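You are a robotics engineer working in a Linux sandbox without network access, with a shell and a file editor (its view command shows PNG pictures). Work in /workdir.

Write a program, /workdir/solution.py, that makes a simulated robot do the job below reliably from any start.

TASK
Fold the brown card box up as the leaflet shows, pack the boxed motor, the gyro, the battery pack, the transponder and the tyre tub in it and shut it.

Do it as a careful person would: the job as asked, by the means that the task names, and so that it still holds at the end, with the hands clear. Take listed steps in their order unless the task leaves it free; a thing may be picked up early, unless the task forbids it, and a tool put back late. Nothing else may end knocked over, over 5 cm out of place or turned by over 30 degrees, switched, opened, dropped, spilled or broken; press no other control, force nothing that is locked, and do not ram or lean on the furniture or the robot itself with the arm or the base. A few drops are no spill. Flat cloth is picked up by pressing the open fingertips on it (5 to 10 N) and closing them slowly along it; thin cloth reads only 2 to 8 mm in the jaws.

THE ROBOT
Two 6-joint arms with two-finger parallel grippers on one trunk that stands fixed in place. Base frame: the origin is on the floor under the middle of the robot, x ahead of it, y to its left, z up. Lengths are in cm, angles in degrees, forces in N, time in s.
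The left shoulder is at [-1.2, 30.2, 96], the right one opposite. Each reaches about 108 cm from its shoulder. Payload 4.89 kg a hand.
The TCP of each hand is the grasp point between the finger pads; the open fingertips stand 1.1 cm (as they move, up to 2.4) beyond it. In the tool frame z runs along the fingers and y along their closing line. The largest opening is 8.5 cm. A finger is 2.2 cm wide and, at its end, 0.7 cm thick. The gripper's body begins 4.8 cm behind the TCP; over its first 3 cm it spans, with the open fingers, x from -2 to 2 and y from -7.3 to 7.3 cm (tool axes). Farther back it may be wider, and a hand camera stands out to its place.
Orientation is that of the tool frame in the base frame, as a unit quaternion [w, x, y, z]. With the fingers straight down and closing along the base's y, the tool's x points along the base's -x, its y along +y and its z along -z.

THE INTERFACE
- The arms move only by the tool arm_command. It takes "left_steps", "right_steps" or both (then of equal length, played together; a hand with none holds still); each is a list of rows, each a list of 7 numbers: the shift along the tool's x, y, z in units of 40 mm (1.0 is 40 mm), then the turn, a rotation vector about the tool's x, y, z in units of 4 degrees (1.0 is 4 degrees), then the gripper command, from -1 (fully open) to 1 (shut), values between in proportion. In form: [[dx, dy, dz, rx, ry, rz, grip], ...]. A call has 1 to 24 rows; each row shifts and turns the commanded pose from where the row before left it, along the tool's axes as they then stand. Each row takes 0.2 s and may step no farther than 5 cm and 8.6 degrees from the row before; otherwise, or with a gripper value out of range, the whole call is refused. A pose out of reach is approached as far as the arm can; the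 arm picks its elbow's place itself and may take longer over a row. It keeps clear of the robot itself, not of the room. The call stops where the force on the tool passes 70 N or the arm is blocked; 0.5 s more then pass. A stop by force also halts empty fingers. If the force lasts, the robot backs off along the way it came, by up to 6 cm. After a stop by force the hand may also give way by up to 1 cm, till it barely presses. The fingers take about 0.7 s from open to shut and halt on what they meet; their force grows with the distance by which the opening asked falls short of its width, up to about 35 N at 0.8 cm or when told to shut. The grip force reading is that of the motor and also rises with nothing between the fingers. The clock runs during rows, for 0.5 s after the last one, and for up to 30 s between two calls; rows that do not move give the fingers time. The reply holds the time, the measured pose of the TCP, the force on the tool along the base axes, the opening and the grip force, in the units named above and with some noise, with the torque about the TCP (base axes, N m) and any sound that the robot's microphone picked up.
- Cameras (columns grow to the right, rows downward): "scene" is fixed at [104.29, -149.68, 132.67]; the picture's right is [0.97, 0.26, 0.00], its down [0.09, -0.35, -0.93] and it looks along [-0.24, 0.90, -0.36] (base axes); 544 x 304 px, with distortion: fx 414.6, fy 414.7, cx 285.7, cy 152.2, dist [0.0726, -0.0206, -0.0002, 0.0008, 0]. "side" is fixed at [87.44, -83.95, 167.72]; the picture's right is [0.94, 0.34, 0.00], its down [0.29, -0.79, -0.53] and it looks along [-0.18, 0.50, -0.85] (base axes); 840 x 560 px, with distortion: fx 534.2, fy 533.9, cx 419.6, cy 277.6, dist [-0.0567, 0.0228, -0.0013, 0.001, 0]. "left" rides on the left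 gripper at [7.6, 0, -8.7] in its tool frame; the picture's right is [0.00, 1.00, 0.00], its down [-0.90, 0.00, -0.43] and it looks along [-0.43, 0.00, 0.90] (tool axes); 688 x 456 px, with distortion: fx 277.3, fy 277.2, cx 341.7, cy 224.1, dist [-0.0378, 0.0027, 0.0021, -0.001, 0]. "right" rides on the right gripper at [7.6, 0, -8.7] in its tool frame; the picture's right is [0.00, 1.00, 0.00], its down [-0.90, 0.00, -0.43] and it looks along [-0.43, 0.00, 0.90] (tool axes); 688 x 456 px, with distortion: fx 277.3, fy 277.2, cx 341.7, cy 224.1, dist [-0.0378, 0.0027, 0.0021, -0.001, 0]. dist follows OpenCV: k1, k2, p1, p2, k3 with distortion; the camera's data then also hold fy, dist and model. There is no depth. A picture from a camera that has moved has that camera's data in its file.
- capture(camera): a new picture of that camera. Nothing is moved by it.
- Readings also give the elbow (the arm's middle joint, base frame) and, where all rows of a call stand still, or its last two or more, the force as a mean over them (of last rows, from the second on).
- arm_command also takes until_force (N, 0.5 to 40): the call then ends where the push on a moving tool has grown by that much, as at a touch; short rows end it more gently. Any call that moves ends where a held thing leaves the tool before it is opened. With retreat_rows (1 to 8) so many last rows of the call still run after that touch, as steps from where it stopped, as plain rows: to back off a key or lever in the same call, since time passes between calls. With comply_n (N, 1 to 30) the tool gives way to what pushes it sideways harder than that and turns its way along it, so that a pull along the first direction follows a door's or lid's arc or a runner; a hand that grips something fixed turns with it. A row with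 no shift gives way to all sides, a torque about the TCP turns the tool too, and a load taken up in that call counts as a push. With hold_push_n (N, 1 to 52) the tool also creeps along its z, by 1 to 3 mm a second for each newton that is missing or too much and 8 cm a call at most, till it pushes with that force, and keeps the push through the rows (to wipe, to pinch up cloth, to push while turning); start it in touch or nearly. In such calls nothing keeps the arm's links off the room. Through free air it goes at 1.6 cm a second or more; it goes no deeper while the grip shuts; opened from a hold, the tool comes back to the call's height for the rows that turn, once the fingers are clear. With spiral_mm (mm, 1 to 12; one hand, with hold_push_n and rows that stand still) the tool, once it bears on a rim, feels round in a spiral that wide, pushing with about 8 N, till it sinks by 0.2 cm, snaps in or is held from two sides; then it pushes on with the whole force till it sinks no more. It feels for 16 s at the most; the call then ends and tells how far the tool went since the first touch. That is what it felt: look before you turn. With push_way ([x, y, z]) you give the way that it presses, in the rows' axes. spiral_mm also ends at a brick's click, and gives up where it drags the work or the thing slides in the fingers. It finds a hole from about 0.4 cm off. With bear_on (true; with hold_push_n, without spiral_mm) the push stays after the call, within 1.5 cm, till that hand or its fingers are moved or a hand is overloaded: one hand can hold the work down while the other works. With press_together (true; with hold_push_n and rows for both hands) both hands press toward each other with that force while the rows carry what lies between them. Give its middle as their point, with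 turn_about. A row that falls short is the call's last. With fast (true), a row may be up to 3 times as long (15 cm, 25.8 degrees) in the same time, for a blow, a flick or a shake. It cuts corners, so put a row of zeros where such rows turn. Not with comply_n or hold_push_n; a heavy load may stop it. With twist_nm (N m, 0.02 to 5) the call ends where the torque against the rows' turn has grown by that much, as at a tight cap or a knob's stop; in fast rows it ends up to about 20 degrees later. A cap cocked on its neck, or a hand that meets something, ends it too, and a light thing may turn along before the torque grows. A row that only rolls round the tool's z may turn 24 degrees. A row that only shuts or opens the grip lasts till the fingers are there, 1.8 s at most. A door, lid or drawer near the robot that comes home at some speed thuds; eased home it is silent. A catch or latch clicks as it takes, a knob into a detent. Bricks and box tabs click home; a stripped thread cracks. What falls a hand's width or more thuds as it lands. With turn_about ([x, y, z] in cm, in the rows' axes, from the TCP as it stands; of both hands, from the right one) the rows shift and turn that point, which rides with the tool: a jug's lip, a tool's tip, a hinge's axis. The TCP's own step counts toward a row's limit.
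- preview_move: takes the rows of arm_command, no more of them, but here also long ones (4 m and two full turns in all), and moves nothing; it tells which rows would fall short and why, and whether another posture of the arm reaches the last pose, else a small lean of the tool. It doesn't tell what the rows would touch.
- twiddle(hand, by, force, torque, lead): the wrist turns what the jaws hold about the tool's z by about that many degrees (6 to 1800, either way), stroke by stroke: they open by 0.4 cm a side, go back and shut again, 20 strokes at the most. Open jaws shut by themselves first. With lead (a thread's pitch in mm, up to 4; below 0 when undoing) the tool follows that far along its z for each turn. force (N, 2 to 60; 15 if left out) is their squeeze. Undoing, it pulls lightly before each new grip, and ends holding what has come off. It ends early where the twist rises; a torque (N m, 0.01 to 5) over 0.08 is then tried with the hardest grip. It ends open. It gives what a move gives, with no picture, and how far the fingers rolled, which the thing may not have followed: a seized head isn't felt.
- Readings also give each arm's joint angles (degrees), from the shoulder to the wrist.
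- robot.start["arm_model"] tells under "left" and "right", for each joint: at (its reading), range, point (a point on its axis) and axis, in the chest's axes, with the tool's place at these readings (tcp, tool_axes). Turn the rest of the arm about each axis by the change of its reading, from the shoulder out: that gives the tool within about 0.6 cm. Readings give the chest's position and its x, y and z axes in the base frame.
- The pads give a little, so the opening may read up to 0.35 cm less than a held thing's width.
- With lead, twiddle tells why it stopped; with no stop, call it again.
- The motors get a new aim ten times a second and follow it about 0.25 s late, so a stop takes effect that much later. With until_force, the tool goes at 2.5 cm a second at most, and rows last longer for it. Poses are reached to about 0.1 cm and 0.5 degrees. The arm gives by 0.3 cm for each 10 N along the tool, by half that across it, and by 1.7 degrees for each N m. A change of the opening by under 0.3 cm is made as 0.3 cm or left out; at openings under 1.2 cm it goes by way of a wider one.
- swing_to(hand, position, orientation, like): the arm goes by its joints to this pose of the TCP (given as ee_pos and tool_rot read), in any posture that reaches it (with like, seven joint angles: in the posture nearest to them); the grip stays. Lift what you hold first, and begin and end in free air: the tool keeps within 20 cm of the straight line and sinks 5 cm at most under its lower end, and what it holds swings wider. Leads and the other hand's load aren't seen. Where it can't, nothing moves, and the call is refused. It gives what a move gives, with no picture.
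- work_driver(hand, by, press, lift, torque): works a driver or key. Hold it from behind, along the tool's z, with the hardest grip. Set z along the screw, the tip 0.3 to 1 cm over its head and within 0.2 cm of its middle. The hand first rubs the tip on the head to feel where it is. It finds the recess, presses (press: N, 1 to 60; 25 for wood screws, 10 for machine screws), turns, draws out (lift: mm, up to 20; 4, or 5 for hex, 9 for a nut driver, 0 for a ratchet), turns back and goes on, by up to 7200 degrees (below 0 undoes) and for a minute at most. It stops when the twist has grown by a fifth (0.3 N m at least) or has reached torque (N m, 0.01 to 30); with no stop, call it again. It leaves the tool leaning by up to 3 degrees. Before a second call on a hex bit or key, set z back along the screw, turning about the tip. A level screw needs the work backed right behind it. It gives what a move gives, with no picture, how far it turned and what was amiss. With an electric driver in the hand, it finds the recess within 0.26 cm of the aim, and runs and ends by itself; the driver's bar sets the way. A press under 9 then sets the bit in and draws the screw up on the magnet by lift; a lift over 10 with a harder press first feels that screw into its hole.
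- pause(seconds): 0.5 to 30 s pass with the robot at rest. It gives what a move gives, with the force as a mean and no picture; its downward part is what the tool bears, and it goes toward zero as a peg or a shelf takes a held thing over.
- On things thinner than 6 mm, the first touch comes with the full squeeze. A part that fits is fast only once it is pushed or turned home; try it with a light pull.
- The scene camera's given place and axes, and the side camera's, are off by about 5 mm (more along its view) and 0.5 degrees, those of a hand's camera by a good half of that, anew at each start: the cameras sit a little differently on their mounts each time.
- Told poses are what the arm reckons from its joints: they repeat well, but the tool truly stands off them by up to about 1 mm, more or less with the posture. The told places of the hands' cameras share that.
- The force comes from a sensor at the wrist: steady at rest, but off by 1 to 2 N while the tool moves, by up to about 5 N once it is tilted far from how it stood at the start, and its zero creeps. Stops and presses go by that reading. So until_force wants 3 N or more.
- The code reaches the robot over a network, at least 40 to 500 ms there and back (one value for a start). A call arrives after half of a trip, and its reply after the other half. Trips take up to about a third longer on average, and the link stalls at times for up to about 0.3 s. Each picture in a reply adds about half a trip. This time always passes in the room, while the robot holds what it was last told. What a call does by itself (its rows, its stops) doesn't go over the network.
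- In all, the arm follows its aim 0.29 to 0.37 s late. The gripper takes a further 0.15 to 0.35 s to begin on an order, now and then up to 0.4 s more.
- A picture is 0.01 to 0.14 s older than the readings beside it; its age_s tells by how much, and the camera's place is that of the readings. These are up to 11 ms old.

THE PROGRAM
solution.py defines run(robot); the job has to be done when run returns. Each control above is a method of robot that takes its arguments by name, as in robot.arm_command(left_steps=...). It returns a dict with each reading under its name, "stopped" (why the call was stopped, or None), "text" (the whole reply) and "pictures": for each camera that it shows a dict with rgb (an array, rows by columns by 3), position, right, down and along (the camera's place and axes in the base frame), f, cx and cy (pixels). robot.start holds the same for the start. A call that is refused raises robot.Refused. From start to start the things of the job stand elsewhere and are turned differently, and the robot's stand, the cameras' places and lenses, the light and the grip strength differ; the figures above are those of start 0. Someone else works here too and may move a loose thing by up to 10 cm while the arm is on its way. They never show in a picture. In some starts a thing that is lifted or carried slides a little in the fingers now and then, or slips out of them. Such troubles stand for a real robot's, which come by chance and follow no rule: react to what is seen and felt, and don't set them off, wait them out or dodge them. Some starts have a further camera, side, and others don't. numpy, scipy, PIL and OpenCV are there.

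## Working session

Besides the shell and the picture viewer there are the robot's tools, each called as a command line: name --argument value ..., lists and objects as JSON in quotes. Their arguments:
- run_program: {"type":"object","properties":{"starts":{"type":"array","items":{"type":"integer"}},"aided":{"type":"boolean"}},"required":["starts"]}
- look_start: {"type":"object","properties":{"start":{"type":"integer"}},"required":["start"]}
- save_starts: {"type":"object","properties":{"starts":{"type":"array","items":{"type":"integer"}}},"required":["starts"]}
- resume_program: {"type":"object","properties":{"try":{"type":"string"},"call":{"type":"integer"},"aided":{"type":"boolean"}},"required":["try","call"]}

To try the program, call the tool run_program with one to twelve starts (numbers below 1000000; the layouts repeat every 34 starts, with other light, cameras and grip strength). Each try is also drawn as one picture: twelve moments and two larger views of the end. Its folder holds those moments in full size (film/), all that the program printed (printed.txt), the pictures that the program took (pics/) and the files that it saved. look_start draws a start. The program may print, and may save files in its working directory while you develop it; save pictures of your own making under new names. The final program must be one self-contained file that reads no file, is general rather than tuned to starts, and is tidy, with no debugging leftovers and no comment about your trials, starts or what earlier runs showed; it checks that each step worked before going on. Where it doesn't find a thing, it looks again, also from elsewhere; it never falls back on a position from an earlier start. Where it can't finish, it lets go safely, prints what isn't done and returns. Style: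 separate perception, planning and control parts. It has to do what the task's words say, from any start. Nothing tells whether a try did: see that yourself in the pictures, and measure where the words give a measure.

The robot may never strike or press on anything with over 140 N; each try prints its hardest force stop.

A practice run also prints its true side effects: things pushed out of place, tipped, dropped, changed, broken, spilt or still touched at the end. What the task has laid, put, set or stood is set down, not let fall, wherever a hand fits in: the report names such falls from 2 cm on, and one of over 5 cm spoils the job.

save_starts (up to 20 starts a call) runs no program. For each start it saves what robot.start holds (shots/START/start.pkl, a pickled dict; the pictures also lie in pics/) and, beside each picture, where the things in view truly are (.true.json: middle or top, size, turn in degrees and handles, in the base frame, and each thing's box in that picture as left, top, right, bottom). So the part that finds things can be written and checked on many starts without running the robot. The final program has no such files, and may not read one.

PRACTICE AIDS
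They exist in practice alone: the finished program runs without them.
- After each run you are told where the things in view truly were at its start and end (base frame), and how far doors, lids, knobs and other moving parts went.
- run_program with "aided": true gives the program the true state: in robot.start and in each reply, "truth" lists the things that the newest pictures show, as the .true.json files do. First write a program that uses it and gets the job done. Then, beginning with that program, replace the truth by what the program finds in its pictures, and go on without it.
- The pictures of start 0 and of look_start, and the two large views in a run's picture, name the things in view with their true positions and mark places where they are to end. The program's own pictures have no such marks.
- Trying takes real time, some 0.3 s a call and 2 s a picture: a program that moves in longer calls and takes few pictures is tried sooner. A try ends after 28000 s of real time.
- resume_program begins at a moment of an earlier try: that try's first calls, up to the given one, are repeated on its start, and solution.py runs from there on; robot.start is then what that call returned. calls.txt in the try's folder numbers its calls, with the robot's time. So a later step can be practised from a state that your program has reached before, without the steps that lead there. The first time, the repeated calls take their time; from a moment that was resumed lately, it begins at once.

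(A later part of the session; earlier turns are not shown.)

run_program --starts '[610,612,613,614,615,616,617,618,619,620,621,622]' --aided true

```text
start 610: the program ran to its end; ended at 1612 s after 569 calls; force stops 0; side effects: none; picture: runs/106_start610/film.png
truly, at the start (base frame, cm): brown card box middle [79.0, -34.7, 74.1], turned 32.0 degrees; boxed motor middle [89.4, -57.6, 75.2], turned 105.0 degrees; brown card box inside top [78.9, -34.5, 74.3], turned 32.0 degrees; gyro middle [103.1, -47.1, 75.0], turned -84.0 degrees; battery pack middle [110.8, -49.8, 75.2], turned 105.0 degrees; transponder middle [54.9, 4.8, 75.0], turned -128.0 degrees; tyre tub middle [58.4, -0.5, 75.1], turned -140.0 degrees; brown card box lid flap middle [64.0, -10.5, 74.1], turned to 0.0 degrees (shut 90.0, open 0.0); brown card box right lid wing middle [78.0, -12.0, 74.1], turned to 0.0 degrees (shut 90.0, open 0.0); brown card box lid middle [68.7, -18.2, 74.1], turned to 0.0 degrees (shut 90.0, open 0.0); card box leaflet middle [89.8, -9.1, 88.5], turned -45.0 degrees; brown card box left back ear middle [63.4, -32.7, 74.1], turned to 0.0 degrees (shut 90.0, open 0.0); brown card box left lid wing middle [59.1, -23.8, 74.1], turned to 0.0 degrees (shut 90.0, open 0.0); brown card box left side middle [68.6, -41.1, 74.1], turned to 0.0 degrees (shut 90.0, open 0.0); brown card box back wall middle [73.7, -26.2, 74.1], turned to -0.0 degrees (shut 90.0, open 0.0); brown card box right back ear middle [84.1, -19.8, 74.1], turned to 0.0 degrees (shut 90.0, open 0.0)
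truly, at the end (base frame, cm): brown card box middle [67.5, -28.1, 74.1], turned 41.0 degrees; boxed motor middle [72.7, -27.5, 75.5], turned 131.0 degrees; brown card box inside top [67.4, -28.0, 74.3], turned 41.0 degrees; gyro middle [64.8, -26.2, 75.3], turned -49.0 degrees; battery pack middle [68.3, -30.7, 75.5], turned 130.0 degrees; transponder middle [68.6, -23.0, 75.3], turned -49.0 degrees; tyre tub middle [62.9, -31.6, 75.4], turned -143.0 degrees; brown card box lid middle [67.1, -27.6, 79.1], turned to 93.7 degrees (shut 90.0, open 0.0); brown card box wall top middle [72.2, -33.5, 79.3], turned to 89.1 degrees (shut 90.0, open 0.0); brown card box right lid wing middle [74.0, -21.9, 77.1], turned to 96.1 degrees (shut 90.0, open 0.0); brown card box right side middle [74.8, -21.8, 76.7], turned to 89.5 degrees (shut 90.0, open 0.0); brown card box right front ear middle [77.2, -29.0, 76.7], turned to 89.6 degrees (shut 90.0, open 0.0); brown card box lid flap middle [71.6, -32.9, 76.7], turned to 85.0 degrees (shut 90.0, open 0.0); brown card box inner wall middle [71.9, -33.2, 76.8], turned to 91.1 degrees (shut 90.0, open 0.0); brown card box right back ear middle [68.0, -18.3, 76.7], turned to 89.9 degrees (shut 90.0, open 0.0); brown card box front wall middle [72.4, -33.7, 76.7], turned to 89.5 degrees (shut 90.0, open 0.0)
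truly, parts that move: brown card box lid flap turns from 90 (shut) to 0 (open) degrees: 0 at the start, 0 to 94.3 on the way, 85 at the end; brown card box right lid wing turns from 90 (shut) to 0 (open) degrees: 0 at the start, 0 to 168.2 on the way, 96.1 at the end; brown card box lid turns from 90 (shut) to 0 (open) degrees: 0 at the start, -0.7 to 93.7 on the way, 93.7 at the end; brown card box left back ear turns from 90 (shut) to 0 (open) degrees: 0 at the start, -37.7 to 164.8 on the way, 89.5 at the end; brown card box left lid wing turns from 90 (shut) to 0 (open) degrees: 0 at the start, 0 to 167.4 on the way, 96 at the end; brown card box left side turns from 90 (shut) to 0 (open) degrees: 0 at the start, 0 to 146.7 on the way, 89.5 at the end; brown card box back wall turns from 90 (shut) to 0 (open) degrees: -0 at the start, -0.2 to 90.6 on the way, 87.9 at the end; brown card box right back ear turns from 90 (shut) to 0 (open) degrees: 0 at the start, -24.1 to 165.4 on the way, 89.9 at the end
[310] Mishap: the card has not stayed as it should on trying to fold the left wing up.
[459] Mishap: the part slipped out of the fingers.
[473] Mishap: the fingers did not close on the battery pack.
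[569] The box is folded, packed and shut.

start 612: the program ran to its end; ended at 1615 s after 612 calls; force stops 0; side effects: none; picture: runs/106_start612/film.png
truly, at the start (base frame, cm): brown card box middle [80.3, -33.7, 74.1], turned 41.0 degrees; boxed motor middle [106.7, -54.8, 75.2], turned 19.0 degrees; brown card box inside top [80.2, -33.6, 74.3], turned 41.0 degrees; gyro middle [102.7, -35.6, 75.0], turned 107.0 degrees; battery pack middle [97.3, -52.7, 75.2], turned 117.0 degrees; transponder middle [43.2, 2.0, 75.0], turned 131.0 degrees; tyre tub middle [45.0, -9.5, 75.1], turned 168.0 degrees; brown card box left side middle [71.0, -41.7, 74.1], turned to 0.0 degrees (shut 90.0, open 0.0); brown card box left back ear middle [64.6, -34.1, 74.1], turned to 0.0 degrees (shut 90.0, open 0.0); brown card box lid flap middle [61.7, -12.1, 74.1], turned to 0.0 degrees (shut 90.0, open 0.0); brown card box left front ear middle [77.6, -49.2, 74.1], turned to -0.0 degrees (shut 90.0, open 0.0); brown card box left lid wing middle [59.0, -26.0, 74.1], turned to 0.0 degrees (shut 90.0, open 0.0); brown card box lid middle [67.6, -19.0, 74.1], turned to 0.0 degrees (shut 90.0, open 0.0); brown card box right lid wing middle [75.9, -11.5, 74.1], turned to 0.0 degrees (shut 90.0, open 0.0); card box leaflet middle [89.8, -9.1, 88.5], turned -45.0 degrees; brown card box back wall middle [73.8, -26.1, 74.1], turned to -0.0 degrees (shut 90.0, open 0.0)
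truly, at the end (base frame, cm): brown card box middle [66.2, -28.2, 74.1], turned 40.0 degrees; boxed motor middle [66.6, -30.7, 75.5], turned -51.0 degrees; brown card box inside top [66.1, -28.1, 74.3], turned 40.0 degrees; gyro middle [62.9, -26.3, 75.3], turned -51.0 degrees; battery pack middle [66.8, -22.9, 75.5], turned 130.0 degrees; transponder middle [70.7, -27.5, 75.3], turned 130.0 degrees; tyre tub middle [61.2, -31.4, 75.4], turned 170.0 degrees; brown card box lid middle [65.8, -27.6, 79.0], turned to 94.1 degrees (shut 90.0, open 0.0); brown card box wall top middle [70.7, -33.7, 79.3], turned to 88.1 degrees (shut 90.0, open 0.0); brown card box right lid wing middle [72.9, -22.1, 77.1], turned to 95.6 degrees (shut 90.0, open 0.0); brown card box right side middle [73.7, -22.0, 76.7], turned to 89.5 degrees (shut 90.0, open 0.0); brown card box right front ear middle [75.9, -29.4, 76.7], turned to 89.6 degrees (shut 90.0, open 0.0); brown card box lid flap middle [70.2, -33.1, 76.7], turned to 84.8 degrees (shut 90.0, open 0.0); brown card box inner wall middle [70.5, -33.4, 76.8], turned to 91.8 degrees (shut 90.0, open 0.0); brown card box right back ear middle [67.0, -18.4, 76.7], turned to 89.7 degrees (shut 90.0, open 0.0); brown card box front wall middle [71.0, -33.9, 76.7], turned to 89.5 degrees (shut 90.0, open 0.0)
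truly, parts that move: brown card box left side turns from 90 (shut) to 0 (open) degrees: 0 at the start, 0 to 148.9 on the way, 89.6 at the end; brown card box left back ear turns from 90 (shut) to 0 (open) degrees: 0 at the start, -45.9 to 166.1 on the way, 89.5 at the end; brown card box lid flap turns from 90 (shut) to 0 (open) degrees: 0 at the start, 0 to 94.6 on the way, 84.8 at the end; brown card box left front ear turns from 90 (shut) to 0 (open) degrees: -0 at the start, -45.9 to 165.8 on the way, 89.6 at the end; brown card box left lid wing turns from 90 (shut) to 0 (open) degrees: 0 at the start, -0.1 to 168 on the way, 95.9 at the end; brown card box lid turns from 90 (shut) to 0 (open) degrees: 0 at the start, -0.6 to 94.1 on the way, 94.1 at the end; brown card box right lid wing turns from 90 (shut) to 0 (open) degrees: 0 at the start, 0 to 167.4 on the way, 95.6 at the end; brown card box back wall turns from 90 (shut) to 0 (open) degrees: -0 at the start, -0.2 to 90.6 on the way, 87.7 at the end
[336] Mishap: the card has not stayed as it should on trying to fold the left wing up.
[385] Mishap: the card has not stayed as it should on trying to fold the left wing up.
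[612] The box is folded, packed and shut.

start 613: the program ran to its end; ended at 1482 s after 526 calls; force stops 0; side effects: none; picture: runs/106_start613/film.png
truly, at the start (base frame, cm): brown card box middle [83.9, -27.0, 74.1], turned 66.0 degrees; boxed motor middle [99.5, -44.6, 75.2], turned -60.0 degrees; brown card box inside top [83.8, -26.9, 74.3], turned 66.0 degrees; gyro middle [94.9, -51.9, 75.0], turned -91.0 degrees; battery pack middle [107.8, -46.9, 75.2], turned -57.0 degrees; transponder middle [59.6, -0.4, 75.0], turned -172.0 degrees; tyre tub middle [66.6, 14.2, 75.1], turned 8.0 degrees; brown card box left back ear middle [70.0, -34.2, 74.1], turned to 0.0 degrees (shut 90.0, open 0.0); brown card box left lid wing middle [61.4, -29.3, 74.1], turned to 0.0 degrees (shut 90.0, open 0.0); brown card box left side middle [79.0, -38.2, 74.1], turned to 0.0 degrees (shut 90.0, open 0.0); brown card box left front ear middle [88.2, -42.2, 74.1], turned to -0.0 degrees (shut 90.0, open 0.0); brown card box right lid wing middle [70.3, -8.9, 74.1], turned to 0.0 degrees (shut 90.0, open 0.0); brown card box lid flap middle [57.9, -15.6, 74.1], turned to 0.0 degrees (shut 90.0, open 0.0); brown card box back wall middle [74.8, -23.0, 74.1], turned to -0.0 degrees (shut 90.0, open 0.0); brown card box lid middle [66.2, -19.2, 74.1], turned to -0.0 degrees (shut 90.0, open 0.0); brown card box right back ear middle [79.8, -11.8, 74.1], turned to 0.0 degrees (shut 90.0, open 0.0)
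truly, at the end (base frame, cm): brown card box middle [74.0, -24.4, 74.1], turned 55.0 degrees; boxed motor middle [73.4, -19.3, 75.5], turned -35.0 degrees; brown card box inside top [73.8, -24.3, 74.3], turned 55.0 degrees; gyro middle [78.7, -22.6, 75.3], turned -35.0 degrees; battery pack middle [75.4, -26.6, 75.5], turned -34.0 degrees; transponder middle [70.5, -23.3, 75.3], turned 146.0 degrees; tyre tub middle [70.3, -28.8, 75.4], turned 18.0 degrees; brown card box lid middle [73.4, -24.0, 79.1], turned to 93.6 degrees (shut 90.0, open 0.0); brown card box wall top middle [79.8, -28.5, 79.3], turned to 87.8 degrees (shut 90.0, open 0.0); brown card box left lid wing middle [68.5, -31.6, 77.2], turned to 95.9 degrees (shut 90.0, open 0.0); brown card box left side middle [68.5, -32.4, 76.7], turned to 89.4 degrees (shut 90.0, open 0.0); brown card box left front ear middle [76.0, -34.0, 76.7], turned to 89.6 degrees (shut 90.0, open 0.0); brown card box left back ear middle [64.3, -26.0, 76.7], turned to 89.7 degrees (shut 90.0, open 0.0); brown card box lid flap middle [79.2, -28.0, 76.8], turned to 84.8 degrees (shut 90.0, open 0.0); brown card box inner wall middle [79.6, -28.3, 76.8], turned to 92.7 degrees (shut 90.0, open 0.0); brown card box front wall middle [80.1, -28.6, 76.7], turned to 89.5 degrees (shut 90.0, open 0.0)
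truly, parts that move: brown card box left back ear turns from 90 (shut) to 0 (open) degrees: 0 at the start, -33.7 to 163.8 on the way, 89.7 at the end; brown card box left lid wing turns from 90 (shut) to 0 (open) degrees: 0 at the start, 0 to 167.6 on the way, 95.9 at the end; brown card box left side turns from 90 (shut) to 0 (open) degrees: 0 at the start, 0 to 145.6 on the way, 89.4 at the end; brown card box left front ear turns from 90 (shut) to 0 (open) degrees: -0 at the start, -33.7 to 165.2 on the way, 89.6 at the end; brown card box right lid wing turns from 90 (shut) to 0 (open) degrees: 0 at the start, 0 to 166.3 on the way, 95.3 at the end; brown card box lid flap turns from 90 (shut) to 0 (open) degrees: 0 at the start, 0 to 94.2 on the way, 84.8 at the end; brown card box back wall turns from 90 (shut) to 0 (open) degrees: -0 at the start, -0.2 to 90.6 on the way, 87.7 at the end; brown card box lid turns from 90 (shut) to 0 (open) degrees: -0 at the start, -0.6 to 93.6 on the way, 93.6 at the end
[324] Mishap: the card has not stayed as it should on trying to fold the right wing up.
[423] Mishap: the fingers did not close on the transponder.
[526] The box is folded, packed and shut.

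start 614: the program ran to its end; ended at 1613 s after 527 calls; force stops 0; side effects: none; picture: runs/106_start614/film.png
truly, at the start (base frame, cm): brown card box middle [78.7, -29.7, 74.1], turned 49.0 degrees; boxed motor middle [94.5, -52.3, 75.2], turned -135.0 degrees; brown card box inside top [78.5, -29.5, 74.3], turned 49.0 degrees; gyro middle [97.3, -63.0, 75.0], turned -179.0 degrees; battery pack middle [104.0, -46.7, 75.2], turned -23.0 degrees; transponder middle [44.0, -4.9, 75.0], turned 163.0 degrees; tyre tub middle [45.0, -13.8, 75.1], turned 60.0 degrees; brown card box lid flap middle [57.2, -11.0, 74.1], turned to 0.0 degrees (shut 90.0, open 0.0); brown card box left side middle [70.6, -38.9, 74.1], turned to 0.0 degrees (shut 90.0, open 0.0); brown card box left back ear middle [63.2, -32.3, 74.1], turned to 0.0 degrees (shut 90.0, open 0.0); brown card box left front ear middle [78.2, -45.4, 74.1], turned to -0.0 degrees (shut 90.0, open 0.0); brown card box lid middle [64.0, -16.9, 74.1], turned to 0.0 degrees (shut 90.0, open 0.0); brown card box right lid wing middle [71.1, -8.3, 74.1], turned to 0.0 degrees (shut 90.0, open 0.0); brown card box left lid wing middle [56.5, -25.1, 74.1], turned to 0.0 degrees (shut 90.0, open 0.0); brown card box back wall middle [71.1, -23.1, 74.1], turned to -0.0 degrees (shut 90.0, open 0.0); card box leaflet middle [89.8, -9.1, 88.5], turned -45.0 degrees
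truly, at the end (base frame, cm): brown card box middle [66.8, -26.1, 74.1], turned 48.0 degrees; boxed motor middle [66.8, -20.4, 75.5], turned 138.0 degrees; brown card box inside top [66.7, -26.0, 74.3], turned 48.0 degrees; gyro middle [63.4, -24.2, 75.3], turned -41.0 degrees; battery pack middle [68.1, -28.6, 75.5], turned -42.0 degrees; transponder middle [71.8, -24.6, 75.3], turned 138.0 degrees; tyre tub middle [63.0, -29.8, 75.4], turned 71.0 degrees; brown card box lid middle [66.3, -25.6, 79.0], turned to 94.6 degrees (shut 90.0, open 0.0); brown card box right back ear middle [66.1, -16.3, 76.7], turned to 89.5 degrees (shut 90.0, open 0.0); brown card box right lid wing middle [72.5, -19.1, 77.0], turned to 96.1 degrees (shut 90.0, open 0.0); brown card box back wall middle [61.3, -21.1, 76.7], turned to 87.7 degrees (shut 90.0, open 0.0); brown card box wall top middle [72.1, -30.9, 79.3], turned to 88.4 degrees (shut 90.0, open 0.0); brown card box right side middle [73.3, -18.9, 76.7], turned to 89.7 degrees (shut 90.0, open 0.0); brown card box right front ear middle [76.6, -25.8, 76.7], turned to 89.6 degrees (shut 90.0, open 0.0); brown card box lid flap middle [71.5, -30.3, 76.6], turned to 84.1 degrees (shut 90.0, open 0.0); brown card box inner wall middle [71.9, -30.6, 76.8], turned to 91.6 degrees (shut 90.0, open 0.0)
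truly, parts that move: brown card box lid flap turns from 90 (shut) to 0 (open) degrees: 0 at the start, 0 to 94.5 on the way, 84.1 at the end; brown card box left side turns from 90 (shut) to 0 (open) degrees: 0 at the start, -0.2 to 147.8 on the way, 89.7 at the end; brown card box left back ear turns from 90 (shut) to 0 (open) degrees: 0 at the start, -41.9 to 163.8 on the way, 89.5 at the end; brown card box left front ear turns from 90 (shut) to 0 (open) degrees: -0 at the start, -41.9 to 164.6 on the way, 89.6 at the end; brown card box lid turns from 90 (shut) to 0 (open) degrees: 0 at the start, -0.5 to 94.6 on the way, 94.6 at the end; brown card box right lid wing turns from 90 (shut) to 0 (open) degrees: 0 at the start, 0 to 167.3 on the way, 96.1 at the end; brown card box left lid wing turns from 90 (shut) to 0 (open) degrees: 0 at the start, -0.2 to 167.6 on the way, 96.2 at the end; brown card box back wall turns from 90 (shut) to 0 (open) degrees: -0 at the start, -0.2 to 90.6 on the way, 87.7 at the end
[441] Mishap: the fingers did not close on the gyro.
[527] The box is folded, packed and shut.

start 615: the program ran to its end; ended at 1429 s after 518 calls; force stops 0; side effects: none; picture: runs/106_start615/film.png
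truly, at the start (base frame, cm): brown card box middle [82.6, -25.2, 74.1], turned 65.0 degrees; boxed motor middle [93.9, -50.8, 75.2], turned -12.0 degrees; brown card box inside top [82.4, -25.1, 74.3], turned 65.0 degrees; gyro middle [112.3, -41.7, 75.0], turned -83.0 degrees; battery pack middle [108.1, -33.6, 75.2], turned 59.0 degrees; transponder middle [65.3, 7.6, 75.0], turned -128.0 degrees; tyre tub middle [47.6, 0.2, 75.1], turned -155.0 degrees; brown card box right lid wing middle [69.5, -6.7, 74.1], turned to 0.0 degrees (shut 90.0, open 0.0); brown card box left back ear middle [68.4, -32.0, 74.1], turned to 0.0 degrees (shut 90.0, open 0.0); brown card box left lid wing middle [60.0, -26.8, 74.1], turned to 0.0 degrees (shut 90.0, open 0.0); brown card box lid flap middle [56.9, -13.0, 74.1], turned to 0.0 degrees (shut 90.0, open 0.0); brown card box left side middle [77.4, -36.2, 74.1], turned to 0.0 degrees (shut 90.0, open 0.0); brown card box right back ear middle [78.8, -9.9, 74.1], turned to 0.0 degrees (shut 90.0, open 0.0); brown card box lid middle [65.0, -16.9, 74.1], turned to -0.0 degrees (shut 90.0, open 0.0); card box leaflet middle [96.9, -2.1, 88.5], turned -45.0 degrees; brown card box left front ear middle [86.4, -40.5, 74.1], turned to -0.0 degrees (shut 90.0, open 0.0)
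truly, at the end (base frame, cm): brown card box middle [73.9, -26.7, 74.1], turned 55.0 degrees; boxed motor middle [73.6, -21.4, 75.5], turned -36.0 degrees; brown card box inside top [73.7, -26.6, 74.3], turned 55.0 degrees; gyro middle [75.4, -29.2, 75.3], turned -35.0 degrees; battery pack middle [78.5, -24.6, 75.5], turned -36.0 degrees; transponder middle [70.4, -25.7, 75.3], turned 145.0 degrees; tyre tub middle [70.1, -31.3, 75.4], turned -155.0 degrees; brown card box lid middle [73.3, -26.2, 79.2], turned to 92.7 degrees (shut 90.0, open 0.0); brown card box wall top middle [79.7, -30.8, 79.3], turned to 87.6 degrees (shut 90.0, open 0.0); brown card box left lid wing middle [68.3, -33.8, 77.3], turned to 95.7 degrees (shut 90.0, open 0.0); brown card box left side middle [68.3, -34.5, 76.7], turned to 89.8 degrees (shut 90.0, open 0.0); brown card box left front ear middle [75.8, -36.3, 76.7], turned to 89.6 degrees (shut 90.0, open 0.0); brown card box lid flap middle [79.0, -30.3, 77.1], turned to 86.3 degrees (shut 90.0, open 0.0); brown card box left back ear middle [64.2, -28.1, 76.7], turned to 89.5 degrees (shut 90.0, open 0.0); brown card box inner wall middle [79.4, -30.6, 76.8], turned to 92.3 degrees (shut 90.0, open 0.0); brown card box front wall middle [79.9, -31.0, 76.7], turned to 89.5 degrees (shut 90.0, open 0.0)
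truly, parts that move: brown card box right lid wing turns from 90 (shut) to 0 (open) degrees: 0 at the start, 0 to 165.8 on the way, 95.2 at the end; brown card box left back ear turns from 90 (shut) to 0 (open) degrees: 0 at the start, -41.3 to 162.6 on the way, 89.5 at the end; brown card box left lid wing turns from 90 (shut) to 0 (open) degrees: 0 at the start, 0 to 167.3 on the way, 95.7 at the end; brown card box lid flap turns from 90 (shut) to 0 (open) degrees: 0 at the start, 0 to 94.6 on the way, 86.3 at the end; brown card box left side turns from 90 (shut) to 0 (open) degrees: 0 at the start, 0 to 147.7 on the way, 89.8 at the end; brown card box right back ear turns from 90 (shut) to 0 (open) degrees: 0 at the start, -31.3 to 162.8 on the way, 89.5 at the end; brown card box lid turns from 90 (shut) to 0 (open) degrees: -0 at the start, -0.6 to 92.7 on the way, 92.7 at the end; brown card box left front ear turns from 90 (shut) to 0 (open) degrees: -0 at the start, -41.4 to 164.4 on the way, 89.6 at the end
[104] Mishap: the card has not stayed as it should on trying to fold the right side up.
[382] Mishap: the battery pack does not lie as it seemed to.
[391] Mishap: the battery pack does not lie as it seemed to.
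[405] Mishap: the part slipped out of the fingers.
[518] The box is folded, packed and shut.

start 616: the program ran to its end; ended at 1603 s after 581 calls; force stops 0; side effects: none; picture: runs/106_start616/film.png
truly, at the start (base frame, cm): brown card box middle [75.1, 33.2, 74.1], turned 99.0 degrees; boxed motor middle [94.5, 22.5, 75.2], turned 107.0 degrees; brown card box inside top [74.9, 33.1, 74.3], turned 99.0 degrees; gyro middle [104.6, 30.9, 75.0], turned -155.0 degrees; battery pack middle [108.6, 56.4, 75.2], turned -29.0 degrees; transponder middle [36.6, 42.4, 75.0], turned 0.0 degrees; tyre tub middle [35.2, 32.6, 75.1], turned -156.0 degrees; card box leaflet middle [70.0, 57.1, 88.5], turned 0.0 degrees; brown card box right lid wing middle [53.9, 41.2, 74.1], turned to 0.0 degrees (shut 90.0, open 0.0); brown card box right back ear middle [63.5, 43.7, 74.1], turned to 0.0 degrees (shut 90.0, open 0.0); brown card box left lid wing middle [57.2, 19.2, 74.1], turned to 0.0 degrees (shut 90.0, open 0.0); brown card box lid middle [55.9, 30.3, 74.1], turned to 0.0 degrees (shut 90.0, open 0.0); brown card box lid flap middle [47.0, 28.9, 74.1], turned to 0.0 degrees (shut 90.0, open 0.0); brown card box left back ear middle [67.1, 19.6, 74.1], turned to 0.0 degrees (shut 90.0, open 0.0); brown card box right side middle [73.3, 45.2, 74.1], turned to 0.0 degrees (shut 90.0, open 0.0); brown card box back wall middle [65.2, 31.7, 74.1], turned to -0.0 degrees (shut 90.0, open 0.0)
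truly, at the end (base frame, cm): brown card box middle [59.1, 28.6, 74.1], turned 118.0 degrees; boxed motor middle [59.4, 33.1, 75.5], turned 29.0 degrees; brown card box inside top [58.9, 28.5, 74.3], turned 118.0 degrees; gyro middle [62.0, 28.6, 75.3], turned -152.0 degrees; battery pack middle [56.9, 25.8, 75.5], turned -151.0 degrees; transponder middle [53.9, 30.3, 75.3], turned 28.0 degrees; tyre tub middle [61.6, 23.3, 75.4], turned -158.0 degrees; brown card box lid middle [58.4, 28.2, 79.1], turned to 93.7 degrees (shut 90.0, open 0.0); brown card box wall top middle [65.3, 31.9, 79.3], turned to 89.7 degrees (shut 90.0, open 0.0); brown card box right lid wing middle [54.4, 36.3, 77.1], turned to 96.1 degrees (shut 90.0, open 0.0); brown card box right side middle [54.5, 37.1, 76.7], turned to 89.9 degrees (shut 90.0, open 0.0); brown card box right back ear middle [49.6, 31.2, 76.7], turned to 89.5 degrees (shut 90.0, open 0.0); brown card box right front ear middle [62.1, 37.9, 76.7], turned to 89.6 degrees (shut 90.0, open 0.0); brown card box lid flap middle [64.6, 31.6, 76.8], turned to 85.0 degrees (shut 90.0, open 0.0); brown card box inner wall middle [65.0, 31.8, 76.7], turned to 90.4 degrees (shut 90.0, open 0.0); brown card box back wall middle [52.4, 25.0, 76.7], turned to 87.6 degrees (shut 90.0, open 0.0)
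truly, parts that move: brown card box right lid wing turns from 90 (shut) to 0 (open) degrees: 0 at the start, 0 to 168 on the way, 96.1 at the end; brown card box right back ear turns from 90 (shut) to 0 (open) degrees: 0 at the start, -39.4 to 164.6 on the way, 89.5 at the end; brown card box left lid wing turns from 90 (shut) to 0 (open) degrees: 0 at the start, -0.3 to 166.5 on the way, 95.5 at the end; brown card box lid turns from 90 (shut) to 0 (open) degrees: 0 at the start, -0.7 to 93.7 on the way, 93.7 at the end; brown card box lid flap turns from 90 (shut) to 0 (open) degrees: 0 at the start, -0.1 to 94.5 on the way, 85 at the end; brown card box left back ear turns from 90 (shut) to 0 (open) degrees: 0 at the start, -34.9 to 167.2 on the way, 89.5 at the end; brown card box right side turns from 90 (shut) to 0 (open) degrees: 0 at the start, 0 to 147.3 on the way, 89.9 at the end; brown card box back wall turns from 90 (shut) to 0 (open) degrees: -0 at the start, -0.4 to 90.6 on the way, 87.6 at the end
[476] Mishap: the battery pack is not in sight.
[497] Mishap: the battery pack is not in sight.
[581] The box is folded, packed and shut.

start 617: the program ran to its end; ended at 1405 s after 525 calls; force stops 0; side effects: none; picture: runs/106_start617/film.png
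truly, at the start (base frame, cm): brown card box middle [75.0, -32.4, 74.1], turned 66.0 degrees; boxed motor middle [91.9, -56.3, 75.2], turned 105.0 degrees; brown card box inside top [74.8, -32.3, 74.3], turned 66.0 degrees; gyro middle [107.8, -33.9, 75.0], turned 42.0 degrees; battery pack middle [97.0, -38.3, 75.2], turned -88.0 degrees; transponder middle [43.3, -5.6, 75.0], turned -117.0 degrees; tyre tub middle [57.9, -6.1, 75.1], turned 17.0 degrees; brown card box left back ear middle [60.9, -39.5, 74.1], turned to 0.0 degrees (shut 90.0, open 0.0); brown card box left side middle [70.0, -43.6, 74.1], turned to 0.0 degrees (shut 90.0, open 0.0); brown card box right lid wing middle [61.4, -14.2, 74.1], turned to 0.0 degrees (shut 90.0, open 0.0); brown card box left lid wing middle [52.4, -34.6, 74.1], turned to 0.0 degrees (shut 90.0, open 0.0); brown card box left front ear middle [79.1, -47.6, 74.1], turned to -0.0 degrees (shut 90.0, open 0.0); brown card box lid flap middle [49.0, -20.9, 74.1], turned to 0.0 degrees (shut 90.0, open 0.0); brown card box right back ear middle [70.8, -17.2, 74.1], turned to 0.0 degrees (shut 90.0, open 0.0); brown card box back wall middle [65.8, -28.4, 74.1], turned to -0.0 degrees (shut 90.0, open 0.0); brown card box lid middle [57.2, -24.5, 74.1], turned to -0.0 degrees (shut 90.0, open 0.0)
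truly, at the end (base frame, cm): brown card box middle [69.6, -28.4, 74.1], turned 50.0 degrees; boxed motor middle [69.7, -23.1, 75.5], turned 140.0 degrees; brown card box inside top [69.5, -28.3, 74.3], turned 50.0 degrees; gyro middle [74.2, -26.5, 75.3], turned -41.0 degrees; battery pack middle [66.3, -26.9, 75.5], turned -39.0 degrees; transponder middle [70.6, -31.3, 75.3], turned -41.0 degrees; tyre tub middle [65.2, -32.9, 75.4], turned 16.0 degrees; brown card box lid middle [69.1, -27.9, 79.0], turned to 94.2 degrees (shut 90.0, open 0.0); brown card box wall top middle [75.1, -32.9, 79.3], turned to 86.6 degrees (shut 90.0, open 0.0); brown card box left lid wing middle [63.5, -35.0, 77.1], turned to 95.1 degrees (shut 90.0, open 0.0); brown card box left side middle [63.4, -35.8, 76.7], turned to 89.5 degrees (shut 90.0, open 0.0); brown card box left front ear middle [70.8, -38.1, 76.7], turned to 89.6 degrees (shut 90.0, open 0.0); brown card box lid flap middle [74.5, -32.4, 76.7], turned to 84.2 degrees (shut 90.0, open 0.0); brown card box inner wall middle [74.8, -32.7, 76.8], turned to 93.8 degrees (shut 90.0, open 0.0); brown card box left back ear middle [59.8, -29.1, 76.7], turned to 89.7 degrees (shut 90.0, open 0.0); brown card box front wall middle [75.3, -33.1, 76.7], turned to 89.5 degrees (shut 90.0, open 0.0)
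truly, parts that move: brown card box left back ear turns from 90 (shut) to 0 (open) degrees: 0 at the start, -30.4 to 161.4 on the way, 89.7 at the end; brown card box left side turns from 90 (shut) to 0 (open) degrees: 0 at the start, -0.2 to 145.6 on the way, 89.5 at the end; brown card box right lid wing turns from 90 (shut) to 0 (open) degrees: 0 at the start, 0 to 166 on the way, 95.1 at the end; brown card box left lid wing turns from 90 (shut) to 0 (open) degrees: 0 at the start, 0 to 165.7 on the way, 95.1 at the end; brown card box left front ear turns from 90 (shut) to 0 (open) degrees: -0 at the start, -30.4 to 165.8 on the way, 89.6 at the end; brown card box lid flap turns from 90 (shut) to 0 (open) degrees: 0 at the start, 0 to 102.3 on the way, 84.2 at the end; brown card box right back ear turns from 90 (shut) to 0 (open) degrees: 0 at the start, -31.3 to 163.6 on the way, 89.7 at the end; brown card box back wall turns from 90 (shut) to 0 (open) degrees: -0 at the start, -0.2 to 90.5 on the way, 87.7 at the end
[386] Mishap: the card has not stayed as it should on trying to fold the flap up.
[525] The box is folded, packed and shut.

start 618: the program ran to its end; ended at 1710 s after 646 calls; force stops 0; side effects: none; picture: runs/106_start618/film.png
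truly, at the start (base frame, cm): brown card box middle [74.4, -29.4, 74.1], turned 47.0 degrees; boxed motor middle [96.8, -47.1, 75.2], turned -21.0 degrees; brown card box inside top [74.3, -29.3, 74.3], turned 47.0 degrees; gyro middle [107.7, -38.2, 75.0], turned 0.0 degrees; battery pack middle [109.0, -27.0, 75.2], turned 110.0 degrees; transponder middle [53.2, 1.5, 75.0], turned -84.0 degrees; tyre tub middle [40.9, -5.0, 75.1], turned -148.0 degrees; brown card box left side middle [66.0, -38.3, 74.1], turned to 0.0 degrees (shut 90.0, open 0.0); brown card box left back ear middle [58.8, -31.5, 74.1], turned to 0.0 degrees (shut 90.0, open 0.0); brown card box left front ear middle [73.3, -45.2, 74.1], turned to -0.0 degrees (shut 90.0, open 0.0); brown card box lid flap middle [53.7, -9.9, 74.1], turned to 0.0 degrees (shut 90.0, open 0.0); brown card box right lid wing middle [67.7, -7.8, 74.1], turned to 0.0 degrees (shut 90.0, open 0.0); brown card box left lid wing middle [52.4, -24.0, 74.1], turned to 0.0 degrees (shut 90.0, open 0.0); brown card box lid middle [60.3, -16.1, 74.1], turned to 0.0 degrees (shut 90.0, open 0.0); brown card box back wall middle [67.1, -22.6, 74.1], turned to -0.0 degrees (shut 90.0, open 0.0); brown card box front wall middle [81.7, -36.3, 74.1], turned to -0.0 degrees (shut 90.0, open 0.0)
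truly, at the end (base frame, cm): brown card box middle [70.7, -29.7, 74.1], turned 46.0 degrees; boxed motor middle [71.1, -23.9, 75.5], turned -44.0 degrees; brown card box inside top [70.6, -29.6, 74.3], turned 46.0 degrees; gyro middle [71.6, -31.7, 75.3], turned -45.0 degrees; battery pack middle [67.1, -28.0, 75.5], turned 136.0 degrees; transponder middle [75.6, -28.3, 75.3], turned -45.0 degrees; tyre tub middle [66.3, -33.3, 75.4], turned -137.0 degrees; brown card box lid middle [70.2, -29.2, 79.0], turned to 94.7 degrees (shut 90.0, open 0.0); brown card box left lid wing middle [64.0, -35.8, 77.0], turned to 94.4 degrees (shut 90.0, open 0.0); brown card box wall top middle [75.8, -34.7, 79.3], turned to 88.4 degrees (shut 90.0, open 0.0); brown card box left side middle [64.0, -36.6, 76.7], turned to 90.8 degrees (shut 90.0, open 0.0); brown card box left back ear middle [60.9, -29.6, 76.7], turned to 89.9 degrees (shut 90.0, open 0.0); brown card box back wall middle [65.3, -24.4, 76.7], turned to 87.7 degrees (shut 90.0, open 0.0); brown card box left front ear middle [71.1, -39.4, 76.7], turned to 89.6 degrees (shut 90.0, open 0.0); brown card box inner wall middle [75.5, -34.4, 76.8], turned to 92.1 degrees (shut 90.0, open 0.0); brown card box lid flap middle [75.2, -34.1, 76.6], turned to 83.6 degrees (shut 90.0, open 0.0)
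truly, parts that move: brown card box left side turns from 90 (shut) to 0 (open) degrees: 0 at the start, -0.1 to 148.4 on the way, 90.8 at the end; brown card box left back ear turns from 90 (shut) to 0 (open) degrees: 0 at the start, -43.5 to 165.8 on the way, 89.9 at the end; brown card box left front ear turns from 90 (shut) to 0 (open) degrees: -0 at the start, -43.6 to 166.3 on the way, 89.6 at the end; brown card box lid flap turns from 90 (shut) to 0 (open) degrees: 0 at the start, 0 to 93.7 on the way, 83.6 at the end; brown card box right lid wing turns from 90 (shut) to 0 (open) degrees: 0 at the start, 0 to 168.6 on the way, 96.2 at the end; brown card box left lid wing turns from 90 (shut) to 0 (open) degrees: 0 at the start, -0.1 to 163.2 on the way, 94.4 at the end; brown card box lid turns from 90 (shut) to 0 (open) degrees: 0 at the start, -0.6 to 94.7 on the way, 94.7 at the end; brown card box back wall turns from 90 (shut) to 0 (open) degrees: -0 at the start, -0.2 to 90.6 on the way, 87.7 at the end
[317] Mishap: the card has not stayed as it should on trying to fold the left wing up.
[363] Mishap: the card has not stayed as it should on trying to fold the left wing up.
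[474] Mishap: the part slipped out of the fingers.
[555] Mishap: the part slipped out of the fingers.
[569] Mishap: the part slipped out of the fingers.
[646] The box is folded, packed and shut.

start 619: the program ran to its end; ended at 1749 s after 637 calls; force stops 0; side effects: none; picture: runs/106_start619/film.png
truly, at the start (base frame, cm): brown card box middle [80.2, -30.5, 74.1], turned 41.0 degrees; boxed motor middle [99.4, -62.3, 75.2], turned 46.0 degrees; brown card box inside top [80.1, -30.4, 74.3], turned 41.0 degrees; gyro middle [93.5, -50.1, 75.0], turned 32.0 degrees; battery pack middle [107.3, -33.4, 75.2], turned -89.0 degrees; transponder middle [61.8, 4.0, 75.0], turned 10.0 degrees; tyre tub middle [52.2, -7.6, 75.1], turned 80.0 degrees; brown card box lid flap middle [61.5, -9.1, 74.1], turned to 0.0 degrees (shut 90.0, open 0.0); brown card box lid middle [67.4, -15.9, 74.1], turned to 0.0 degrees (shut 90.0, open 0.0); brown card box right lid wing middle [75.6, -8.3, 74.1], turned to 0.0 degrees (shut 90.0, open 0.0); brown card box left lid wing middle [58.8, -23.0, 74.1], turned to 0.0 degrees (shut 90.0, open 0.0); card box leaflet middle [89.8, -9.1, 88.5], turned -45.0 degrees; brown card box back wall middle [73.6, -23.0, 74.1], turned to -0.0 degrees (shut 90.0, open 0.0); brown card box left back ear middle [64.5, -31.1, 74.1], turned to 0.0 degrees (shut 90.0, open 0.0); brown card box right back ear middle [82.9, -15.1, 74.1], turned to 0.0 degrees (shut 90.0, open 0.0); brown card box left side middle [71.0, -38.6, 74.1], turned to 0.0 degrees (shut 90.0, open 0.0)
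truly, at the end (base frame, cm): brown card box middle [70.6, -29.4, 74.1], turned 44.0 degrees; boxed motor middle [71.6, -32.1, 75.5], turned 134.0 degrees; brown card box inside top [70.5, -29.3, 74.3], turned 44.0 degrees; gyro middle [71.1, -24.0, 75.3], turned -46.0 degrees; battery pack middle [67.3, -27.9, 75.5], turned -46.0 degrees; transponder middle [75.2, -28.4, 75.3], turned -46.0 degrees; tyre tub middle [66.0, -33.3, 75.4], turned 93.0 degrees; brown card box lid middle [70.1, -28.9, 79.1], turned to 93.8 degrees (shut 90.0, open 0.0); brown card box wall top middle [75.5, -34.6, 79.3], turned to 88.8 degrees (shut 90.0, open 0.0); brown card box right lid wing middle [76.8, -22.9, 77.1], turned to 95.9 degrees (shut 90.0, open 0.0); brown card box right side middle [77.6, -22.8, 76.7], turned to 89.5 degrees (shut 90.0, open 0.0); brown card box right front ear middle [80.4, -29.9, 76.7], turned to 89.6 degrees (shut 90.0, open 0.0); brown card box lid flap middle [75.0, -34.0, 76.8], turned to 84.5 degrees (shut 90.0, open 0.0); brown card box inner wall middle [75.3, -34.3, 76.8], turned to 91.7 degrees (shut 90.0, open 0.0); brown card box front wall middle [75.7, -34.8, 76.7], turned to 89.5 degrees (shut 90.0, open 0.0); brown card box right back ear middle [70.6, -19.6, 76.7], turned to 89.8 degrees (shut 90.0, open 0.0)
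truly, parts that move: brown card box lid flap turns from 90 (shut) to 0 (open) degrees: 0 at the start, 0 to 94 on the way, 84.5 at the end; brown card box lid turns from 90 (shut) to 0 (open) degrees: 0 at the start, -0.5 to 93.8 on the way, 93.8 at the end; brown card box right lid wing turns from 90 (shut) to 0 (open) degrees: 0 at the start, 0 to 167.6 on the way, 95.9 at the end; brown card box left lid wing turns from 90 (shut) to 0 (open) degrees: 0 at the start, -0.1 to 164.7 on the way, 95.1 at the end; brown card box back wall turns from 90 (shut) to 0 (open) degrees: -0 at the start, -0.2 to 90.6 on the way, 87.8 at the end; brown card box left back ear turns from 90 (shut) to 0 (open) degrees: 0 at the start, -43.4 to 163.5 on the way, 89.5 at the end; brown card box right back ear turns from 90 (shut) to 0 (open) degrees: 0 at the start, -24.3 to 165.8 on the way, 89.8 at the end; brown card box left side turns from 90 (shut) to 0 (open) degrees: 0 at the start, -0.1 to 148.4 on the way, 89.5 at the end
[263] Mishap: the edge slipped off the finger.
[272] Mishap: the card has not stayed as it should on trying to roll the front wall over the ears.
[343] Mishap: the card has not stayed as it should on trying to fold the left wing up.
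[387] Mishap: the card has not stayed as it should on trying to fold the left wing up.
[515] Mishap: the part slipped out of the fingers.
[637] The box is folded, packed and shut.

start 620: the program ran to its end; ended at 1336 s after 496 calls; force stops 0; side effects: none; picture: runs/106_start620/film.png
truly, at the start (base frame, cm): brown card box middle [76.4, -31.8, 74.1], turned 47.0 degrees; boxed motor middle [92.9, -49.1, 75.2], turned 122.0 degrees; brown card box inside top [76.3, -31.7, 74.3], turned 47.0 degrees; gyro middle [98.0, -59.6, 75.0], turned 155.0 degrees; battery pack middle [106.4, -43.7, 75.2], turned 122.0 degrees; transponder middle [59.4, 11.5, 75.0], turned 143.0 degrees; tyre tub middle [42.7, -14.9, 75.1], turned 112.0 degrees; brown card box left back ear middle [60.8, -33.9, 74.1], turned to 0.0 degrees (shut 90.0, open 0.0); brown card box left side middle [68.1, -40.7, 74.1], turned to 0.0 degrees (shut 90.0, open 0.0); brown card box left lid wing middle [54.4, -26.4, 74.1], turned to 0.0 degrees (shut 90.0, open 0.0); brown card box left front ear middle [75.4, -47.5, 74.1], turned to -0.0 degrees (shut 90.0, open 0.0); brown card box lid flap middle [55.7, -12.3, 74.1], turned to 0.0 degrees (shut 90.0, open 0.0); brown card box back wall middle [69.2, -25.0, 74.1], turned to -0.0 degrees (shut 90.0, open 0.0); brown card box right lid wing middle [69.7, -10.2, 74.1], turned to 0.0 degrees (shut 90.0, open 0.0); brown card box lid middle [62.3, -18.5, 74.1], turned to 0.0 degrees (shut 90.0, open 0.0); brown card box front wall middle [83.7, -38.6, 74.1], turned to -0.0 degrees (shut 90.0, open 0.0)
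truly, at the end (base frame, cm): brown card box middle [66.7, -25.8, 74.1], turned 46.0 degrees; boxed motor middle [67.2, -20.4, 75.5], turned 136.0 degrees; brown card box inside top [66.6, -25.7, 74.3], turned 46.0 degrees; gyro middle [67.7, -28.2, 75.3], turned 136.0 degrees; battery pack middle [63.7, -24.2, 75.5], turned -44.0 degrees; transponder middle [71.5, -24.5, 75.3], turned 137.0 degrees; tyre tub middle [62.4, -29.7, 75.4], turned 121.0 degrees; brown card box lid middle [66.2, -25.3, 79.0], turned to 94.6 degrees (shut 90.0, open 0.0); brown card box right back ear middle [66.3, -16.0, 76.7], turned to 89.5 degrees (shut 90.0, open 0.0); brown card box right lid wing middle [72.6, -19.0, 77.0], turned to 95.7 degrees (shut 90.0, open 0.0); brown card box back wall middle [61.3, -20.6, 76.7], turned to 87.7 degrees (shut 90.0, open 0.0); brown card box wall top middle [71.8, -30.7, 79.3], turned to 87.7 degrees (shut 90.0, open 0.0); brown card box right side middle [73.4, -18.8, 76.7], turned to 89.7 degrees (shut 90.0, open 0.0); brown card box right front ear middle [76.5, -25.8, 76.7], turned to 89.6 degrees (shut 90.0, open 0.0); brown card box lid flap middle [71.2, -30.1, 76.6], turned to 84.2 degrees (shut 90.0, open 0.0); brown card box inner wall middle [71.6, -30.5, 76.8], turned to 92.3 degrees (shut 90.0, open 0.0)
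truly, parts that move: brown card box left back ear turns from 90 (shut) to 0 (open) degrees: 0 at the start, -41.8 to 164.4 on the way, 89.5 at the end; brown card box left side turns from 90 (shut) to 0 (open) degrees: 0 at the start, -0.1 to 147.7 on the way, 89.7 at the end; brown card box left lid wing turns from 90 (shut) to 0 (open) degrees: 0 at the start, -0.1 to 167.5 on the way, 96 at the end; brown card box left front ear turns from 90 (shut) to 0 (open) degrees: -0 at the start, -41.8 to 164 on the way, 89.6 at the end; brown card box lid flap turns from 90 (shut) to 0 (open) degrees: 0 at the start, 0 to 94.9 on the way, 84.2 at the end; brown card box back wall turns from 90 (shut) to 0 (open) degrees: -0 at the start, -0.2 to 90.6 on the way, 87.7 at the end; brown card box right lid wing turns from 90 (shut) to 0 (open) degrees: 0 at the start, 0 to 167.2 on the way, 95.7 at the end; brown card box lid turns from 90 (shut) to 0 (open) degrees: 0 at the start, -0.6 to 94.6 on the way, 94.6 at the end
[496] The box is folded, packed and shut.

start 621: the program ran to its end; ended at 1376 s after 485 calls; force stops 0; side effects: none; picture: runs/106_start621/film.png
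truly, at the start (base frame, cm): brown card box middle [83.7, -26.2, 74.1], turned 67.0 degrees; boxed motor middle [108.4, -35.5, 75.2], turned -119.0 degrees; brown card box inside top [83.6, -26.1, 74.3], turned 67.0 degrees; gyro middle [94.6, -49.9, 75.0], turned 67.0 degrees; battery pack middle [104.5, -54.2, 75.2], turned -4.0 degrees; transponder middle [58.6, 18.9, 75.0], turned -116.0 degrees; tyre tub middle [55.8, -3.3, 75.1], turned -120.0 degrees; brown card box left lid wing middle [61.2, -28.6, 74.1], turned to 0.0 degrees (shut 90.0, open 0.0); brown card box left back ear middle [69.8, -33.5, 74.1], turned to 0.0 degrees (shut 90.0, open 0.0); brown card box right lid wing middle [70.0, -8.2, 74.1], turned to 0.0 degrees (shut 90.0, open 0.0); brown card box lid flap middle [57.6, -15.0, 74.1], turned to 0.0 degrees (shut 90.0, open 0.0); brown card box lid middle [65.9, -18.5, 74.1], turned to -0.0 degrees (shut 90.0, open 0.0); brown card box left side middle [78.9, -37.4, 74.1], turned to 0.0 degrees (shut 90.0, open 0.0); brown card box right back ear middle [79.4, -11.1, 74.1], turned to 0.0 degrees (shut 90.0, open 0.0); brown card box back wall middle [74.6, -22.3, 74.1], turned to -0.0 degrees (shut 90.0, open 0.0)
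truly, at the end (base frame, cm): brown card box middle [72.7, -24.0, 74.1], turned 57.0 degrees; boxed motor middle [69.5, -23.2, 75.5], turned 147.0 degrees; brown card box inside top [72.6, -23.9, 74.3], turned 57.0 degrees; gyro middle [72.1, -18.9, 75.3], turned 147.0 degrees; battery pack middle [76.8, -21.9, 75.5], turned -33.0 degrees; transponder middle [74.3, -26.9, 75.3], turned -33.0 degrees; tyre tub middle [69.2, -28.9, 75.4], turned -112.0 degrees; brown card box lid middle [72.2, -23.6, 78.9], turned to 94.6 degrees (shut 90.0, open 0.0); brown card box wall top middle [78.7, -27.9, 79.3], turned to 88.9 degrees (shut 90.0, open 0.0); brown card box left lid wing middle [67.5, -31.3, 77.0], turned to 96.2 degrees (shut 90.0, open 0.0); brown card box left side middle [67.5, -32.1, 76.7], turned to 89.7 degrees (shut 90.0, open 0.0); brown card box left front ear middle [75.0, -33.5, 76.7], turned to 89.6 degrees (shut 90.0, open 0.0); brown card box left back ear middle [63.1, -25.8, 76.7], turned to 89.5 degrees (shut 90.0, open 0.0); brown card box inner wall middle [78.4, -27.7, 76.8], turned to 91.6 degrees (shut 90.0, open 0.0); brown card box lid flap middle [78.1, -27.4, 76.5], turned to 83.7 degrees (shut 90.0, open 0.0); brown card box front wall middle [79.0, -28.0, 76.7], turned to 89.5 degrees (shut 90.0, open 0.0)
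truly, parts that move: brown card box left lid wing turns from 90 (shut) to 0 (open) degrees: 0 at the start, -0.1 to 167.3 on the way, 96.2 at the end; brown card box left back ear turns from 90 (shut) to 0 (open) degrees: 0 at the start, -40.1 to 166.2 on the way, 89.5 at the end; brown card box right lid wing turns from 90 (shut) to 0 (open) degrees: 0 at the start, 0 to 168.3 on the way, 96.4 at the end; brown card box lid flap turns from 90 (shut) to 0 (open) degrees: 0 at the start, 0 to 94.3 on the way, 83.7 at the end; brown card box lid turns from 90 (shut) to 0 (open) degrees: -0 at the start, -0.6 to 94.6 on the way, 94.6 at the end; brown card box left side turns from 90 (shut) to 0 (open) degrees: 0 at the start, 0 to 147.3 on the way, 89.7 at the end; brown card box right back ear turns from 90 (shut) to 0 (open) degrees: 0 at the start, -39.2 to 165.3 on the way, 90 at the end; brown card box back wall turns from 90 (shut) to 0 (open) degrees: -0 at the start, -0.2 to 90.6 on the way, 87.9 at the end
[485] The box is folded, packed and shut.

start 622: the program ran to its end; ended at 1349 s after 490 calls; force stops 0; side effects: none; picture: runs/106_start622/film.png
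truly, at the start (base frame, cm): brown card box middle [75.3, -29.3, 74.1], turned 49.0 degrees; boxed motor middle [97.3, -43.6, 75.2], turned 50.0 degrees; brown card box inside top [75.1, -29.2, 74.3], turned 49.0 degrees; gyro middle [106.4, -42.3, 75.0], turned -1.0 degrees; battery pack middle [91.7, -52.4, 75.2], turned 55.0 degrees; transponder middle [45.5, -9.7, 75.0], turned -46.0 degrees; tyre tub middle [54.4, 7.3, 75.1], turned 108.0 degrees; brown card box lid flap middle [53.8, -10.6, 74.1], turned to 0.0 degrees (shut 90.0, open 0.0); brown card box right lid wing middle [67.7, -7.9, 74.1], turned to 0.0 degrees (shut 90.0, open 0.0); brown card box lid middle [60.6, -16.5, 74.1], turned to 0.0 degrees (shut 90.0, open 0.0); brown card box left back ear middle [59.8, -32.0, 74.1], turned to 0.0 degrees (shut 90.0, open 0.0); brown card box left side middle [67.3, -38.5, 74.1], turned to 0.0 degrees (shut 90.0, open 0.0); brown card box left lid wing middle [53.1, -24.7, 74.1], turned to 0.0 degrees (shut 90.0, open 0.0); brown card box right back ear middle [75.8, -13.6, 74.1], turned to 0.0 degrees (shut 90.0, open 0.0); brown card box back wall middle [67.7, -22.7, 74.1], turned to -0.0 degrees (shut 90.0, open 0.0); brown card box left front ear middle [74.8, -45.1, 74.1], turned to -0.0 degrees (shut 90.0, open 0.0)
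truly, at the end (base frame, cm): brown card box middle [70.7, -30.1, 74.1], turned 48.0 degrees; boxed motor middle [70.5, -24.6, 75.5], turned 138.0 degrees; brown card box inside top [70.5, -30.0, 74.3], turned 48.0 degrees; gyro middle [71.8, -32.9, 75.3], turned -42.0 degrees; battery pack middle [74.9, -28.7, 75.5], turned 139.0 degrees; transponder middle [67.1, -28.8, 75.3], turned -42.0 degrees; tyre tub middle [66.6, -34.2, 75.4], turned 96.0 degrees; brown card box lid middle [70.1, -29.6, 79.1], turned to 93.9 degrees (shut 90.0, open 0.0); brown card box wall top middle [76.0, -34.8, 79.3], turned to 87.6 degrees (shut 90.0, open 0.0); brown card box right lid wing middle [76.3, -23.1, 77.1], turned to 96.4 degrees (shut 90.0, open 0.0); brown card box right side middle [77.1, -22.9, 76.7], turned to 89.5 degrees (shut 90.0, open 0.0); brown card box right back ear middle [69.9, -20.3, 76.7], turned to 89.7 degrees (shut 90.0, open 0.0); brown card box right front ear middle [80.4, -29.8, 76.7], turned to 89.6 degrees (shut 90.0, open 0.0); brown card box back wall middle [65.0, -25.1, 76.7], turned to 87.7 degrees (shut 90.0, open 0.0); brown card box lid flap middle [75.4, -34.3, 76.8], turned to 85.0 degrees (shut 90.0, open 0.0); brown card box inner wall middle [75.7, -34.6, 76.8], turned to 92.5 degrees (shut 90.0, open 0.0)
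truly, parts that move: brown card box lid flap turns from 90 (shut) to 0 (open) degrees: 0 at the start, 0 to 94 on the way, 85 at the end; brown card box right lid wing turns from 90 (shut) to 0 (open) degrees: 0 at the start, 0 to 167.9 on the way, 96.4 at the end; brown card box lid turns from 90 (shut) to 0 (open) degrees: 0 at the start, -0.6 to 93.9 on the way, 93.9 at the end; brown card box left back ear turns from 90 (shut) to 0 (open) degrees: 0 at the start, -38.9 to 166.3 on the way, 89.4 at the end; brown card box left side turns from 90 (shut) to 0 (open) degrees: 0 at the start, -0.1 to 146.9 on the way, 89.5 at the end; brown card box left lid wing turns from 90 (shut) to 0 (open) degrees: 0 at the start, -0.2 to 167.7 on the way, 96.3 at the end; brown card box right back ear turns from 90 (shut) to 0 (open) degrees: 0 at the start, -28.4 to 167 on the way, 89.7 at the end; brown card box back wall turns from 90 (shut) to 0 (open) degrees: -0 at the start, -0.2 to 90.6 on the way, 87.7 at the end
[490] The box is folded, packed and shut.
```

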